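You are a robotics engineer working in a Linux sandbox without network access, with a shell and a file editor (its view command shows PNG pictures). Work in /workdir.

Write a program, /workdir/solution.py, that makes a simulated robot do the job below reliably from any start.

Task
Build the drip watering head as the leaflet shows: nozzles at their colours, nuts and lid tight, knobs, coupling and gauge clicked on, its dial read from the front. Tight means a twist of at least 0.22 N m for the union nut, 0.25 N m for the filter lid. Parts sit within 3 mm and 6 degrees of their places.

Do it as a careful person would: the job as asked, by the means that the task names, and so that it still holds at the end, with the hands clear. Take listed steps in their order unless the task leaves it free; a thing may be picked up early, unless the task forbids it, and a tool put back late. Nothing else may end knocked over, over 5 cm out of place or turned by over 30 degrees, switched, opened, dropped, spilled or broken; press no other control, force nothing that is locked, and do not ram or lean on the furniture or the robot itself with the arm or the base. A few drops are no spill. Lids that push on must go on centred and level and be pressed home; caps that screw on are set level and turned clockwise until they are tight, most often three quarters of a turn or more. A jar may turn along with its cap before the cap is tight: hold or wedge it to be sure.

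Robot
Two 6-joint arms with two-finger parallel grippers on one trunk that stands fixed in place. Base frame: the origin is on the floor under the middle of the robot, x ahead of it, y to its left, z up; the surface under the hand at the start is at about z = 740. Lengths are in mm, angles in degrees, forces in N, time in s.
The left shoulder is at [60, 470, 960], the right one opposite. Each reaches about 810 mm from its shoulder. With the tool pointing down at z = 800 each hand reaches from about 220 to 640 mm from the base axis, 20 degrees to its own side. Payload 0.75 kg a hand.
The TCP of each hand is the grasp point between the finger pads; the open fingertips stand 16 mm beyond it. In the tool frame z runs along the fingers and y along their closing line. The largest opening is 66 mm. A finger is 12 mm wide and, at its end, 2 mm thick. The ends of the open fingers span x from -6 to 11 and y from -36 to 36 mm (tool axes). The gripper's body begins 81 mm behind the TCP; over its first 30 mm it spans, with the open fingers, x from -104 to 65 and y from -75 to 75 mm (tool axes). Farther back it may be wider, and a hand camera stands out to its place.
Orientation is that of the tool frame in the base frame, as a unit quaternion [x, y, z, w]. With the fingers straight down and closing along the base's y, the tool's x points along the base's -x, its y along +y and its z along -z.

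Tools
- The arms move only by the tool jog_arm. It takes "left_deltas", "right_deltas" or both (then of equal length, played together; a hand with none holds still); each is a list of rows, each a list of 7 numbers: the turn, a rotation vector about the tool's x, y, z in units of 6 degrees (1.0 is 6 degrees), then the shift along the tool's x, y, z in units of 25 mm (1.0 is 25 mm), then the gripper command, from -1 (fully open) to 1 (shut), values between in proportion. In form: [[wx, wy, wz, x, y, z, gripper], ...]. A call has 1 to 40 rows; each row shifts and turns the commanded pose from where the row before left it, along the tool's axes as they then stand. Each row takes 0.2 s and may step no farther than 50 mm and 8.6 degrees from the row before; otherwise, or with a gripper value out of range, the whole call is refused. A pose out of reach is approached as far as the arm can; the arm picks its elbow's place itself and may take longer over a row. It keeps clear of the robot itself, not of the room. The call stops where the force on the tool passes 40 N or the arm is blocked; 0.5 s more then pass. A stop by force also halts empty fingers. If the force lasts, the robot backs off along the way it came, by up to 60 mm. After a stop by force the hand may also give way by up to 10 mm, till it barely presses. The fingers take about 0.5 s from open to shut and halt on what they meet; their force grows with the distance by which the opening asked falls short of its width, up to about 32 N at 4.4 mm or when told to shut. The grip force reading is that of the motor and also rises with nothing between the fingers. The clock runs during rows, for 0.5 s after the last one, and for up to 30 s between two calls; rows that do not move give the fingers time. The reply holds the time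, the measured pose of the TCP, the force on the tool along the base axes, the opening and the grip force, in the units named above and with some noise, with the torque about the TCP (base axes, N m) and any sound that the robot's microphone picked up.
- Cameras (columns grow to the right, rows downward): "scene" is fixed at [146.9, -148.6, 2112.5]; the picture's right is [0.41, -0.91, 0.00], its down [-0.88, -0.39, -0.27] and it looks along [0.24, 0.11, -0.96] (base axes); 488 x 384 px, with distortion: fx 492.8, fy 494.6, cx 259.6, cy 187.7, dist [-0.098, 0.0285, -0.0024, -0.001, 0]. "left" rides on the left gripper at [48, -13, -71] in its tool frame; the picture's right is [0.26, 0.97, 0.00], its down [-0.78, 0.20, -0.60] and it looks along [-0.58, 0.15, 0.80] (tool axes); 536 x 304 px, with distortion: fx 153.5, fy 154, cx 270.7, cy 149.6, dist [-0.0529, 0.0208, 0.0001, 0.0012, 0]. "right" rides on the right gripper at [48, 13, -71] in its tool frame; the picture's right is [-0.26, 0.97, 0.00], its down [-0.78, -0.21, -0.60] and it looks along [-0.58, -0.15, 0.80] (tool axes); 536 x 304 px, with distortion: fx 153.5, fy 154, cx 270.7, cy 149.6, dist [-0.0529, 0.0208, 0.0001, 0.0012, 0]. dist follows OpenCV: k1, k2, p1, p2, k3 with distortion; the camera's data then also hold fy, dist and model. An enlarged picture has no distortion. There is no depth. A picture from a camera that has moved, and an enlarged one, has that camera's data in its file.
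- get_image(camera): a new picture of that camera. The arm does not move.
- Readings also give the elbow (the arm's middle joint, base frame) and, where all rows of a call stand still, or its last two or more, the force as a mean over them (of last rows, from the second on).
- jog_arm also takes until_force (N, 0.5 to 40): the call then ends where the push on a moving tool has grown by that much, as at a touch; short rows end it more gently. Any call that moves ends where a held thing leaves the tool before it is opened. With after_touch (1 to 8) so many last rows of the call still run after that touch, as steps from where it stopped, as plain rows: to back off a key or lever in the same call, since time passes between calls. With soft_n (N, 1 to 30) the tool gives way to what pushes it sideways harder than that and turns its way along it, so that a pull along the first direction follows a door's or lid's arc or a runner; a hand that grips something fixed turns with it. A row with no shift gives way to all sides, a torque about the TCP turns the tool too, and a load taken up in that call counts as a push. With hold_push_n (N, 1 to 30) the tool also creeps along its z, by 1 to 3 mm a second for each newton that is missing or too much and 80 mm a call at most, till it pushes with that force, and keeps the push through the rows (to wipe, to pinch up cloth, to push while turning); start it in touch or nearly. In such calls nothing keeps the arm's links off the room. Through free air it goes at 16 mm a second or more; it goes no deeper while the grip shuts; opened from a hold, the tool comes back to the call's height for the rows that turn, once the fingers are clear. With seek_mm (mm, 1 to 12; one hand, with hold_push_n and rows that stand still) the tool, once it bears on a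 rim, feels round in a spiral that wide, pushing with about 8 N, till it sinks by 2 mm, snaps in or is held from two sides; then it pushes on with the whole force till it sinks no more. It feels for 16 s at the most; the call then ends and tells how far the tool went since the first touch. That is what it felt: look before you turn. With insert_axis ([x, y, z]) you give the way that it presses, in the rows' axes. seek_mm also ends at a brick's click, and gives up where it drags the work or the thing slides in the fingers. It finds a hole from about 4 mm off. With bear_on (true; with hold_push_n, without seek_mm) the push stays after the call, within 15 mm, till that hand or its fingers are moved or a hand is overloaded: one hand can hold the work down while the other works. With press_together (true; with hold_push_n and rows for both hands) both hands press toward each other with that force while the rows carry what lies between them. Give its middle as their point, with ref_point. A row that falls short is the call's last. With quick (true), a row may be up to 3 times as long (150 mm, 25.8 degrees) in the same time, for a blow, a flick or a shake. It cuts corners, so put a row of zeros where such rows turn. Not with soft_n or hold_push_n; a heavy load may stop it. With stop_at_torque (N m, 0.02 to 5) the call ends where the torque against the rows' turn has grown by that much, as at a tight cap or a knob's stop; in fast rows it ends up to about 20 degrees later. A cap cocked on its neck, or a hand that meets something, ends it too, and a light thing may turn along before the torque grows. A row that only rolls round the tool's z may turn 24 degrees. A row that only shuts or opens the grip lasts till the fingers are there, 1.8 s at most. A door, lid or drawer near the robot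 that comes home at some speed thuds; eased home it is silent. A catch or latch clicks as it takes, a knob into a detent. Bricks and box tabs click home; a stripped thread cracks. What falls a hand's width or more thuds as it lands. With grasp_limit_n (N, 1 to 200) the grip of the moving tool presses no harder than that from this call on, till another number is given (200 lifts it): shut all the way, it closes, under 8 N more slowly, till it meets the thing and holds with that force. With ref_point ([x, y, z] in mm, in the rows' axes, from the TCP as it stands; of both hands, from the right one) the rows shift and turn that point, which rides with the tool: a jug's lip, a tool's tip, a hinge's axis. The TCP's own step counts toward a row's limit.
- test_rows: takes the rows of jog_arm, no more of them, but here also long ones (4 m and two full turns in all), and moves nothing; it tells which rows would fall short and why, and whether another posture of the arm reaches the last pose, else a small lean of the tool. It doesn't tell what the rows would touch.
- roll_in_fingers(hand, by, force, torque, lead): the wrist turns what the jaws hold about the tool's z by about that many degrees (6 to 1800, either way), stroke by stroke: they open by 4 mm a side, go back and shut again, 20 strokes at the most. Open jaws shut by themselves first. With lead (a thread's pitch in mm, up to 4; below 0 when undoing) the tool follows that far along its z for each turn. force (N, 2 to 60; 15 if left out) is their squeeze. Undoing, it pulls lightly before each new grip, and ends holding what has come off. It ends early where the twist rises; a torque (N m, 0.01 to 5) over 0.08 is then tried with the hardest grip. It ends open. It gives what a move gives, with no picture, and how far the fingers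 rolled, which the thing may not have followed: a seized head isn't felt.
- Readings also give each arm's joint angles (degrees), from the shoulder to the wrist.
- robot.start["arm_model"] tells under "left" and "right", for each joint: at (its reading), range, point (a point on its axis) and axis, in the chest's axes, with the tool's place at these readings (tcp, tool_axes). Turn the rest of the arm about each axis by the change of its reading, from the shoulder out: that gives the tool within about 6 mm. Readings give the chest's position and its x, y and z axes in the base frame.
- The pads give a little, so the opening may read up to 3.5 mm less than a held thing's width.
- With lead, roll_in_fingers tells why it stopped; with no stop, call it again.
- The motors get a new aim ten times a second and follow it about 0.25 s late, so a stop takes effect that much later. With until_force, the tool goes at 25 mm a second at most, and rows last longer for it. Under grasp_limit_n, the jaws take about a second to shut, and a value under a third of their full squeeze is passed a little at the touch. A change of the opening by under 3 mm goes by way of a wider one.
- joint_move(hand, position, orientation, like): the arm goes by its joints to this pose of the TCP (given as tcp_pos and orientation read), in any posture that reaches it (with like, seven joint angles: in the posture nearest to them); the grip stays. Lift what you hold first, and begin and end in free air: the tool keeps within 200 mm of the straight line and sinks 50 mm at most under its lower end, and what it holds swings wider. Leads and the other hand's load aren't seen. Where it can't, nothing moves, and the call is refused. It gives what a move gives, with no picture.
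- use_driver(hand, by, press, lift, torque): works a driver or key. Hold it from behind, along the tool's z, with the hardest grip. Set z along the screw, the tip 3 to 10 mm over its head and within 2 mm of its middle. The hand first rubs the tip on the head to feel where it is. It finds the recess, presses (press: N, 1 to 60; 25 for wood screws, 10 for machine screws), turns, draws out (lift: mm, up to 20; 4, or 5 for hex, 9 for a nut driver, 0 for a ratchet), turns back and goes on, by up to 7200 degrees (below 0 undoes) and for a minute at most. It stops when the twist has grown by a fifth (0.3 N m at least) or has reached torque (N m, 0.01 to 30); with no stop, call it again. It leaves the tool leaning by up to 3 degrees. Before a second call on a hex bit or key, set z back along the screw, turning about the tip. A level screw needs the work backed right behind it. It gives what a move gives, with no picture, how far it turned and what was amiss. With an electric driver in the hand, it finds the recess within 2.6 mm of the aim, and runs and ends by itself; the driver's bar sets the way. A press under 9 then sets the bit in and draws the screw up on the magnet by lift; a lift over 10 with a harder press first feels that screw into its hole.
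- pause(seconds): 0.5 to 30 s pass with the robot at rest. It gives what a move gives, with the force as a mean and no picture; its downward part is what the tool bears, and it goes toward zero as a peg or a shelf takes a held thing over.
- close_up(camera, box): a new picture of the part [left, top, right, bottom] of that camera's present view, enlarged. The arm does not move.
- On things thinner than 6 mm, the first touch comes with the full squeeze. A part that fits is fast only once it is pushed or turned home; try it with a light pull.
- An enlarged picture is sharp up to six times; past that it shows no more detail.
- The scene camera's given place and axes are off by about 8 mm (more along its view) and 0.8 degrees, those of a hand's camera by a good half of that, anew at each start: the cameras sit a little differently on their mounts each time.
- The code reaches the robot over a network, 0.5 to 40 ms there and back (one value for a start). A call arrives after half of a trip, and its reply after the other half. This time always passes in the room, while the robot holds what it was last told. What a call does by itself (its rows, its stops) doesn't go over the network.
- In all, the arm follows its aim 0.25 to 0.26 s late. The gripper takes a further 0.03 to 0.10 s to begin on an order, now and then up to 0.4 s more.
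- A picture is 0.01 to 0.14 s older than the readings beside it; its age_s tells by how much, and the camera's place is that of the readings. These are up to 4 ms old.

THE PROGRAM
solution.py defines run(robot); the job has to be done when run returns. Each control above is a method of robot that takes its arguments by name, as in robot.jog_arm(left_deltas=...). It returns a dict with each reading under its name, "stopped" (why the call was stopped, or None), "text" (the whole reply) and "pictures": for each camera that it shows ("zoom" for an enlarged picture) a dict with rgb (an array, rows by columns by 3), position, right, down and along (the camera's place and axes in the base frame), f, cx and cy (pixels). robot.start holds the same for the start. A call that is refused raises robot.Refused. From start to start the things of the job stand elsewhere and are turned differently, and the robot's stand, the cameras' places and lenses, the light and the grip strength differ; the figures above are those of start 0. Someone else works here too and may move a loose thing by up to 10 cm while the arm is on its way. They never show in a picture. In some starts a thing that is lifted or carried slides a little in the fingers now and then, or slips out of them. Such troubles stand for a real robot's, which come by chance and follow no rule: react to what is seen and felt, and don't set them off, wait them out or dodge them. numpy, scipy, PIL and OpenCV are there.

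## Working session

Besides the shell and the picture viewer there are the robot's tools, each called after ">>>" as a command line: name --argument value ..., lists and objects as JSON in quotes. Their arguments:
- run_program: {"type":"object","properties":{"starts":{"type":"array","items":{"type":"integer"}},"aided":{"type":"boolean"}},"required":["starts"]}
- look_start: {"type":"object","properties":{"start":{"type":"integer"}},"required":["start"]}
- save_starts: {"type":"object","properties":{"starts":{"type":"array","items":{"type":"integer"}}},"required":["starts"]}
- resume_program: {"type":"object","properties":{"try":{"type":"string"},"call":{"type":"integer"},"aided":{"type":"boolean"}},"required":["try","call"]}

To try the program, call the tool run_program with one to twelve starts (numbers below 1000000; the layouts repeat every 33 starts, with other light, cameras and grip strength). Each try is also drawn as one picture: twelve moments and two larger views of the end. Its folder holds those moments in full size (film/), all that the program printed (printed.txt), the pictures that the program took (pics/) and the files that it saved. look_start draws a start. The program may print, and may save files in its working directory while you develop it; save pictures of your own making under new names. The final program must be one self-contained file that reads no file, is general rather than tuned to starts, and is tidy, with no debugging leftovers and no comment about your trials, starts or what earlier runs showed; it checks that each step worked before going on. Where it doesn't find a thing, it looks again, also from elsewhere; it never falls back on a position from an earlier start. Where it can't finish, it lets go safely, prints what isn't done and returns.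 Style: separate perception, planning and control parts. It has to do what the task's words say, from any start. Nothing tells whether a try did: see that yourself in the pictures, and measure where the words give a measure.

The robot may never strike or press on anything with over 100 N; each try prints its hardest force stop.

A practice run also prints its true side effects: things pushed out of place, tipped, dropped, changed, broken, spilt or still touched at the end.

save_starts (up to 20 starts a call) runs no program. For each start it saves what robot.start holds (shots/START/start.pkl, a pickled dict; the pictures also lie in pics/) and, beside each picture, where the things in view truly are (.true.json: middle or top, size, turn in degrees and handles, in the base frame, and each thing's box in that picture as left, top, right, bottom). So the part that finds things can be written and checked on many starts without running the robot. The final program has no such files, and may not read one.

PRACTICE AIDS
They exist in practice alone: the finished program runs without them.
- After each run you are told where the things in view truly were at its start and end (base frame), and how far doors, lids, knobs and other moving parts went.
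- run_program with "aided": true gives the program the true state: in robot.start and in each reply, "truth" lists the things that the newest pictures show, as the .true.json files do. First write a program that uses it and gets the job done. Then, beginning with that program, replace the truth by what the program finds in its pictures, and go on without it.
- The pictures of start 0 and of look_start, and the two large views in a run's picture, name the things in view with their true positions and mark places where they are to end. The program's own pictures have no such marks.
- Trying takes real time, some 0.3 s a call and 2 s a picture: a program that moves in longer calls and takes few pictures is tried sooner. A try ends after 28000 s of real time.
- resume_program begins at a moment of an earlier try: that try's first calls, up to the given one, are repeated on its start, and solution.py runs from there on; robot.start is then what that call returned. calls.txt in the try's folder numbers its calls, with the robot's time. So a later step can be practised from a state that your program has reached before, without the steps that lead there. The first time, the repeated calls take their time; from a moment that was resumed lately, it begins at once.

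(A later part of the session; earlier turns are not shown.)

```bash
cd /workdir && cat src/37_fallen.py src/70_lookout.py
```

```text
# ======================================================================================
# Perception: a part that has fallen
# ======================================================================================

def any_attitude(kind):
    """Turns that cover all the ways in which a part may come to lie among other things."""
    step, last = np.degrees(7 / max(kind.radius, kind.height / 2)), 90 if kind.reversible else 180
    for tilt in np.linspace(0, last, round(90 / step) * last // 90 + 1):
        for yaw in np.linspace(0, 360, max(1, round(360 / step * np.sin(np.radians(tilt)))), endpoint=False):
            yield rot(UP * yaw) @ rot((0, tilt, 0))


class Clutter:
    """A view in which only those edges count that have a part's colour and belong to no known thing."""

    def __init__(self, view, kind, bench):
        self.view, self.kind, self.edges = view, kind, copy.copy(edges_of(view, kind))
        self.solids = np.vstack([bench.solids(), PLATE.solids(bench.plate.pose)])
        known = filled(view, [silhouette(view, hull) for hull in bench.patches(kind.colour)], grown=4) | finger_mask(view)
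        heeded = cv2.dilate(colour_mask(view, kind.colour).astype(np.uint8), np.ones((7, 7))) & ~known
        for pixel in view.outline(PLATE, bench.plate.pose, spacing=2)[1]:
            cv2.circle(heeded, pixel.round().astype(int), 2, 0, -1)
        self.edges.heeded, self.edges.maps = heeded.astype(np.float32), {}

    def guesses(self, centres, reach):
        """Poses within a reach of the centres, the likeliest first."""
        shape, middle = self.kind.shape, self.kind.middle
        slid = [slide(self.edges, shape, pose(centre - turn @ middle, turn), reach, 1.3)
                for centre in centres for turn in any_attitude(self.kind)]
        slid = sorted(slid, key=lambda guess: -guess[1])[:80]
        return [at for at, score in sorted(slid, key=lambda guess: -guess[1] * len(self.view.outline(shape, guess[0])[0]) ** 0.5)]

    def fit(self, start, eye, spread, capture):
        """Fits the part's outline; the spread is given across and along the ray from an eye."""
        view, kind = self.view, self.kind
        axes = rot(turn_onto(-UP, unit(start[:3, 3] - eye)))
        fit = fit_edges(self.edges, kind.shape, start, spread, capture, self.solids, worth=25, axes=axes)
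        fit.score *= min(1, colour_share(view, kind, fit.pose, self.solids) / 0.6)
        fit.score *= min(1, fit.points / (0.6 * len(view.outline(kind.shape, fit.pose)[0]) + 1))
        return fit

    def pixel(self, at):
        return self.view.pixels(carry(at, self.kind.middle))

    def apart(self, poses, most):
        """The poses, of which so many at most are kept for each place in the picture."""
        kept = []
        for at in poses:
            near = 0.7 * self.kind.radius * self.view.scale(at[:3, 3])
            if sum(length(self.pixel(at) - self.pixel(other)) < near for other in kept) < most:
                kept.append(at)
        return kept

    def candidates(self):
        """The poses in which the part may be lying in this view, the likeliest first."""
        pixels = lattice((0.2, 0.8, 3), (0.28, 0.72, 2)) * self.view.size
        guesses = self.guesses(np.vstack([self.view.on_level(pixels, TABLE + z) for z in (15, 42)]), 45)
        fits = [self.fit(at, self.view.eye, [6, 6, 12, 15, 15, 15], 3) for at in self.apart(guesses, 5)[:20]]
        whole = [fit for fit in fits if fit.score > 0.45 and self.view.shows(carry(fit.pose, self.kind.hull)).all()]
        return self.apart([fit.pose for fit in sorted(whole, key=lambda fit: -fit.evidence)], 1)

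    def fit_both(self, at, second):
        """Fits the part in this view and a second one, each telling how far along the other's ray it lies."""
        for one, other, capture in ((second, self, 4), (self, second, 2.5), (second, self, 1.2)):
            there = one.fit(at, other.view.eye, [1.5, 1.5, 10, 8, 8, 8], capture)
            at = there.pose
        here, kind = self.fit(at, second.view.eye, [0.6, 0.6, 0.6, 1, 1, 1], 0.8), self.kind
        inner = carry(at, kind.middle + (kind.hull - kind.middle) * (1 if kind is GASKET else 0.7))
        buried = hidden_by(self.solids, at[:3, 3] + 2000 * UP, inner, -2) | (inner[:, 2] < TABLE - 5)
        return Fit(at, np.sqrt(here.score * there.score) * (buried.mean() < 0.15), here.points + there.points)

    def confirm(self, candidate, second):
        """The pose near a candidate's ray that best fits both views. Some parts look much the same either way up."""
        middle, turn = self.kind.middle, candidate[:3, :3]
        centres = [self.view.on_level(self.pixel(candidate), TABLE + z) for z in range(5, 80, 14)]
        starts = second.guesses(centres, 7)[:8] + [pose(centre - turn @ middle, turn) for centre in centres]
        best = max((self.fit_both(at, second) for at in starts), key=lambda fit: fit.evidence)
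        flipped = best.pose @ pose(2 * middle, rot((180, 0, 0)))
        ways = [[one.fit(at, one.view.eye, [0.01] * 6, 0.8) for one in (self, second)] for at in (best.pose, flipped)]
        kept, turned = (sum(fit.points * (fit.score - 0.36) for fit in way) for way in ways)
        if flipped[2, 2] > 0 if self.kind.reversible else turned > kept:
            best.pose = flipped
        return best


# ======================================================================================
# Control: taking the cameras where they are needed
# ======================================================================================

def around(centre, radius, below, above):
    return np.vstack([circle(radius, z, 8) for z in (-below, above)]) + centre


class Lookout:
    """Keeps the bench and the calibration up to date."""

    def __init__(self, body, bench):
        self.body, self.bench, self.calibration = body, bench, body.calibration
        self.votes = np.zeros((3, 3))

    def arm_for(self, point, favourite=None):
        """The arm that is nearer to a point, unless the favourite is about as near."""
        return min(self.body.arms.values(), key=lambda arm: length(point - arm.chain.shoulder) - 110 * (arm is favourite))

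    def go_and_look(self, arm, target, distance, width, pitch=0, turn=0):
        """A view of the given half width of a target, from a distance; None if the arm cannot give one."""
        goal = viewpoint(arm.chain, self.calibration.mount(arm.hand), target, distance, pitch, turn)
        if goal is None:
            return None
        self.body.travel({arm: goal}, Room(self.bench))
        return arm.look(target + np.outer((-width, width), arm.camera[:3, 0]), border=0)

    def obstacles(self, arm, without=None):
        return np.vstack([self.bench.solids(without)] + ([arm.held.solids] if arm.load else []))

    # --- The plate --------------------------------------------------------------------

    def take_plate(self, arm, view, fit, fresh):
        """Takes in a sighting of the plate; `fresh` if it may have moved since the last one."""
        if fresh:
            self.bench.plate = Mark(*fit.pose[:2, 3], TABLE, heading(fit.pose[:, 0]))
        seen = inverse(view.camera) @ fit.pose
        self.calibration.add_sighting(arm.hand, arm.angles, self.bench.plate, seen)
        return arm.camera @ seen

    def see_plate(self, arm, view, fresh=False):
        """The plate's pose as a close view shows it."""
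        others = self.obstacles(arm)
        fit = fit_plate(view, self.bench.plate.pose, 2.5, others)
        if fit.score < 0.68:
            wider = [fit_plate(view, self.bench.plate.pose, reach, others) for reach in (5, 25)]
            fit = max([fit] + [fit_plate(view, trial.pose, 2.5, others) for trial in wider], key=lambda fit: fit.score)
        if fit.score < 0.55 or fit.points < 60:
            raise Trouble("the plate is not seen where it was")
        jump = length(carry(fit.pose, PLATE_CORNERS) - carry(self.bench.plate.pose, PLATE_CORNERS)).min()
        return self.take_plate(arm, view, fit, fresh or jump > 4)

    def locate_plate(self):
        """Looks for the plate where it was, and then all over the table."""
        known = self.bench.plate
        targets = [(known.x, known.y)] if known else []
        targets += [(470, 20), (580, 20), (340, 20), (470, 180), (470, -150), (300, 180), (300, -150)]
        for turn, (x, y) in itertools.product((0, 30), targets):
            target = np.array([x, y, TABLE + 25])
            arm = self.arm_for(target)
            view, others = self.go_and_look(arm, target, 440, 310, 10, turn), self.obstacles(arm)
            if view is None:
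                continue
            fits = [find_plate(view, others)] + ([fit_plate(view, known.pose, 40, others)] if known else [])
            fit = max(fits, key=lambda fit: fit.score)
            if fit.score > 0.72 and fit.points > 150:
                self.bench.plate = Mark(*fit.pose[:2, 3], TABLE, heading(fit.pose[:, 0]))
                return
        raise Trouble("the plate is not to be found")

    def sight_plate(self, arm, views):
        """Looks at the whole plate from several sides, which teaches the arm where it is; gives how many views were good."""
        balances = []
        for distance, pitch, turn in views:
            view = self.go_and_look(arm, self.bench.plate.pose[:3, 3] + 30 * UP, distance, 240, pitch, turn)
            if view is None:
                continue
            fit = fit_plate(view, self.bench.plate.pose, 50, self.obstacles(arm))
            fit = fit_plate(view, fit.pose, 2.5, self.obstacles(arm))
            if fit.score > 0.72:
                self.votes += label_votes(view, fit.pose)
                self.take_plate(arm, view, fit, fresh=False)
                balances.append(white_balance(view, fit.pose, self.obstacles(arm)))
        if len(balances) > 1:
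            arm.gains = np.median(balances, axis=0)
        return len(balances)

    def see_mount(self, arm):
        """Finds a camera on its hand; where the fingertips stand out badly, also against other backgrounds."""
        given, trials = self.calibration.given_mounts[arm.hand], []
        for ahead in (0, 80, 160):
            if ahead:
                arm.move(shifted(parking(arm.chain), (ahead, 0, 0)))
            trials.append(find_mount(arm.picture([170, 80, 370, 200]), given, arm.gap))
            if trials[-1][1] > 0.88:
                break
        self.calibration.mounts[arm.hand], _ = max(trials, key=lambda trial: trial[1])

    def calibrate(self):
        """Finds each camera on its hand, and each arm's errors."""
        for arm in self.body.arms.values():
            self.see_mount(arm)
        self.locate_plate()
        for arm in self.body.arms.values():
            if self.sight_plate(arm, [(380, 25, 0), (300, 20, -30), (280, 30, 25), (260, 12, 0)]) < 3:
                raise Trouble(f"the {arm.hand} camera does not show the plate well")

    def label_colours(self):
        orders = itertools.permutations(range(3))
        return [list(NOZZLES)[k] for k in max(orders, key=lambda order: self.votes[range(3), order].sum())]

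    # --- The loose parts --------------------------------------------------------------

    def take_parts(self, view):
        """Takes in the parts that a view shows; of two in one place the better seen one stays."""
        bench = self.bench
        found = find_parts(view, KINDS, [carry(bench.plate.pose, PLATE_HULL)] + [part.hull for part in bench.mounted()])
        old = [part for part in bench.loose
               if not view.shows(part.hull).all() or colour_share(view, part.kind, part.pose) > 0.1]
        bench.loose = []
        for part in sorted(old + found, key=lambda part: -part.score):
            apart = (length((part.centre - other.centre)[:2]) > max(0.8 * (part.kind.radius + other.kind.radius), 20)
                     for other in bench.loose)
            if all(apart) and part.centre[0] < bench.back + 60:
                bench.loose.append(part)

    def sweep(self, near, distance, width, margin, pitch, turn, others=NO_SOLIDS):
        """Views that cover the table, outward from a place, and overlap by a margin. One side is finished first."""
        cells, arm = lattice((220, 730, 18), (-570, 570, 39), (BOARD + 10, BOARD + 10, 1)), None
        other_side = (cells[:, 1] * np.sign(near[1]) < -60) & (abs(near[1]) > 150)
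        cells = cells[np.argsort(length((cells - near)[:, :2]) + 400 * other_side)]
        while len(cells):
            target = cells[(abs(cells - cells[0])[:, :2] < (0.52 * width, 0.88 * width)).all(1)].mean(0) / 2 + cells[0] / 2
            arm, covered = self.arm_for(target, arm), length(cells - cells[0]) < 40
            view = self.go_and_look(arm, target, distance, width, pitch, turn - 0.5 * heading(target - arm.chain.shoulder))
            if view is not None:
                covered |= np.all([view.shows(cells, others=others)]
                                  + [view.shows(cells + offset) for offset in around(0, margin, 10, 30)], axis=0)
                yield view
            cells = cells[~covered]

    def search(self, near, views, kind=None):
        """Looks over the table till all the parts needed, or those of one kind, are known."""
        def wanting():
            return kind in self.bench.missing() if kind else self.bench.missing()

        for part in self.bench.loose:
            part.score = min(part.score, 0.7)
        for pitch, turn in ((5, 0), (20, 35)):
            for view in itertools.islice(self.sweep(near, 360, 250, 42, pitch, turn), views if wanting() else 0):
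                self.take_parts(view)
                if not wanting():
                    return

    def clutter(self, view, kind):
        """Sets a view right by what it shows of the plate, and tells its edges from those of the known things."""
        plate = self.bench.plate.pose
        fit = fit_plate(view, plate, 4, self.bench.solids())
        if fit.score > 0.65 and fit.points > 80:
            view.camera, view.tool = (plate @ inverse(fit.pose) @ at for at in (view.camera, view.tool))
        return Clutter(view, kind, self.bench)

    def search_fallen(self, near, views, kind):
        """Looks for a part in any attitude, also on the plate, and makes sure of it from a second side."""
        solids, margin = PLATE.solids(self.bench.plate.pose), max(kind.radius, kind.height / 2)
        for view in itertools.islice(self.sweep(near, 230, 125, margin, 5, 0, solids), views):
            first = self.clutter(view, kind)
            for candidate, side in itertools.product(first.candidates()[:2], (1, -1)):
                target = view.on_level(first.pixel(candidate), TABLE + 25)
                seconds = (self.go_and_look(self.arm_for(target), target, 190, 100, 15, side * turn) for turn in (70, 40, 20))
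                second = next(filter(None, seconds), None)
                fit = first.confirm(candidate, self.clutter(second, kind)) if second else Fit(candidate)
                if fit.score > (0.68 if kind.colour == "grey" else 0.56):      # the plate is grey too
                    self.bench.loose.append(Part(kind, self.bench.grounded(Part(kind, fit.pose))))
                    return

    def see_part(self, arm, part, reach):
        """Brings a part's pose up to date from where the hand stands; tells whether it was found."""
        view = arm.look(around(part.centre, part.kind.radius + reach, *[part.kind.height / 2] * 2))
        fit = fit_resting(view, part, reach, np.vstack([self.obstacles(arm, part), PLATE.solids(self.bench.plate.pose)]))
        if fit.score > 0.5:
            part.pose, part.score = fit.pose, max(part.score, fit.score)
            self.see_dial(view, part, part.pose)
        return fit.score > 0.5

    def see_held(self, arm, sure=True):
        """Brings the hold up to date; `sure` if the part has been seen in it before."""
        view = arm.look(around(arm.held.centre, arm.load.kind.radius + 6, *[arm.load.kind.height / 2 + 4] * 2))
        fit = fit_held(view, arm.load, sure)
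        if fit.score < 0.4:
            raise Trouble(f"the {arm.load.kind.name} is not seen between the fingers")
        arm.load.pose = inverse(view.tool) @ fit.pose
        self.see_dial(view, arm.load, fit.pose)

    @staticmethod
    def see_dial(view, part, at):
        if part.kind is GAUGE and at[2, 2] > 0.7:
            dial, match = read_dial(view, at)
            part.dial = dial if match > 0.35 else part.dial

    # --- The parts on the plate -------------------------------------------------------

    def seat_views(self, seat, arm):
        """Views of a seat, each with the plate's pose in it: from where the arm stands, if one is given, and from elsewhere."""
        for pitch, turn in [(None, None)] * bool(arm) + [(0, 0), (10, 35), (10, -35)]:
            middle = self.bench.place(seat, seat.height + seat.kind.height / 2)
            if pitch is not None:
                arm = self.arm_for(middle, arm)
                goal = viewpoint(arm.chain, self.calibration.mount(arm.hand), middle, 150, pitch, turn)
                if goal is None:
                    continue
                self.body.travel({arm: goal}, Room(self.bench))
            view = arm.look(around(middle, 50, 25, seat.kind.height / 2 + 5))
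            plate = self.see_plate(arm, view)
            view.camera = arm.camera
            yield view, plate

    def see_seated(self, seat, arm=None):
        """Tells whether a part is on its seat. If not, the seat counts as empty and the part as loose or as missing."""
        fits = []
        for view, plate in self.seat_views(seat, arm):
            fits.append(fit_seated(view, seat, plate, self.bench.solids(seat)))
            there, flat = judge_seat(view, seat, plate, fits[-1])
            if there:
                if seat.fastening == "none":
                    seat.fast, seat.done = flat, seat.done and flat
                if seat.kind is GASKET:
                    seat.low_side = unit((inverse(plate) @ fits[-1].pose)[:3, 2] * (1, 1, 0))
                return True
        best = max(fits, key=lambda fit: fit.score, default=Fit(None))
        if best.score > WELL_SEEN and not seat.turned:
            self.bench.loose.append(Part(seat.kind, best.pose, best.score))
        self.bench.last_seen[seat.kind] = self.bench.place(seat, BOARD)
        seat.empty()
        return False
```

```bash
cd /workdir && head -3 runs/045_start364/calls.txt | cut -c1-250; sed -n '425,570p' runs/045_start364/calls.txt | cut -c1-110
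```

```text
1 3.4 s jog_arm
2 3.4 s close_up
3 3.6 s close_up
425 751.4 s jog_arm
426 755.4 s jog_arm
427 755.4 s close_up
428 762.5 s jog_arm
429 766.4 s jog_arm
430 766.5 s close_up
431 770.7 s jog_arm
432 771.4 s jog_arm
433 772.3 s jog_arm
434 773.4 s jog_arm
435 777.2 s jog_arm
436 777.2 s close_up
437 784.6 s jog_arm
438 785.3 s jog_arm
439 786.2 s jog_arm
440 787.1 s jog_arm
441 788.3 s jog_arm
442 788.3 s close_up
443 799.3 s jog_arm
444 804.1 s jog_arm
445 804.1 s close_up
446 804.2 s close_up
447 809.1 s jog_arm
448 812.9 s jog_arm
449 812.9 s close_up
450 814.7 s jog_arm
451 814.7 s close_up
452 817.5 s jog_arm
453 817.5 s close_up
454 819.5 s jog_arm
455 819.5 s close_up
456 822.7 s jog_arm
457 822.7 s close_up
458 829.0 s jog_arm
459 829.0 s close_up
460 835.5 s jog_arm
461 835.5 s close_up
462 839.6 s jog_arm
463 840.3 s jog_arm
464 841.2 s jog_arm
465 842.1 s jog_arm
466 845.9 s jog_arm
467 845.9 s close_up
468 852.9 s jog_arm
469 853.6 s jog_arm
470 854.6 s jog_arm
471 855.8 s jog_arm
472 857.0 s jog_arm
473 857.0 s close_up
474 863.7 s jog_arm
475 864.4 s jog_arm
476 865.3 s jog_arm
477 866.0 s jog_arm
478 867.2 s jog_arm
479 867.2 s close_up
480 874.0 s jog_arm
481 874.7 s jog_arm
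482 875.6 s jog_arm
483 876.4 s jog_arm
484 877.5 s jog_arm
485 877.5 s close_up
486 884.6 s jog_arm
487 885.3 s jog_arm
488 886.3 s jog_arm
489 887.0 s jog_arm
490 888.2 s jog_arm
491 888.2 s close_up
492 894.7 s jog_arm
493 895.4 s jog_arm
494 896.3 s jog_arm
495 897.0 s jog_arm
496 898.2 s jog_arm
497 898.2 s close_up
498 905.2 s jog_arm
499 905.9 s jog_arm
500 906.8 s jog_arm
501 907.5 s jog_arm
502 908.7 s jog_arm
503 908.7 s close_up
504 916.9 s jog_arm
```

```bash
cd /workdir && cat > dev/m.py <<'E'
import sys,cv2,glob,numpy as np
run,lo,hi,cols=sys.argv[1],int(sys.argv[2]),int(sys.argv[3]),int(sys.argv[4])
fs=[f for f in sorted(glob.glob(f'runs/{run}/pics/*.png'),key=lambda f:int(f.split('/')[-1].split('_')[0])) if lo<=int(f.split('/')[-1].split('_')[0])<=hi]
W=1600//cols; ims=[]
for f in fs:
    im=cv2.imread(f); im=cv2.resize(im,(W,W*304//536),interpolation=cv2.INTER_AREA); cv2.putText(im,f.split('/')[-1][:4],(3,15),0,.55,(0,255,255),2); ims.append(im)
while len(ims)%cols: ims.append(ims[0]*0)
cv2.imwrite('dev/t.png',np.vstack([np.hstack(ims[i:i+cols]) for i in range(0,len(ims),cols)]))
E
python3 dev/m.py 045_start364 399 513 5; sed -n '345,425p' runs/045_start364/calls.txt | grep -n close_up | tr '\n' ' '
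```

```text
11:355 554.3 s close_up 13:357 561.5 s close_up 22:366 578.1 s close_up 24:368 580.1 s close_up 33:377 590.8 s close_up 42:386 605.7 s close_up 45:389 617.3 s close_up 47:391 622.2 s close_up 49:393 629.7 s close_up 51:395 638.9 s close_up 53:397 644.2 s close_up 56:400 655.0 s close_up 58:402 663.4 s close_up 61:405 672.7 s close_up 63:407 677.8 s close_up 65:409 683.2 s close_up 67:411 690.6 s close_up 69:413 699.3 s close_up 71:415 705.1 s close_up 74:418 716.5 s close_up 76:420 725.6 s close_up 78:422 734.2 s close_up 80:424 743.2 s close_up 
```

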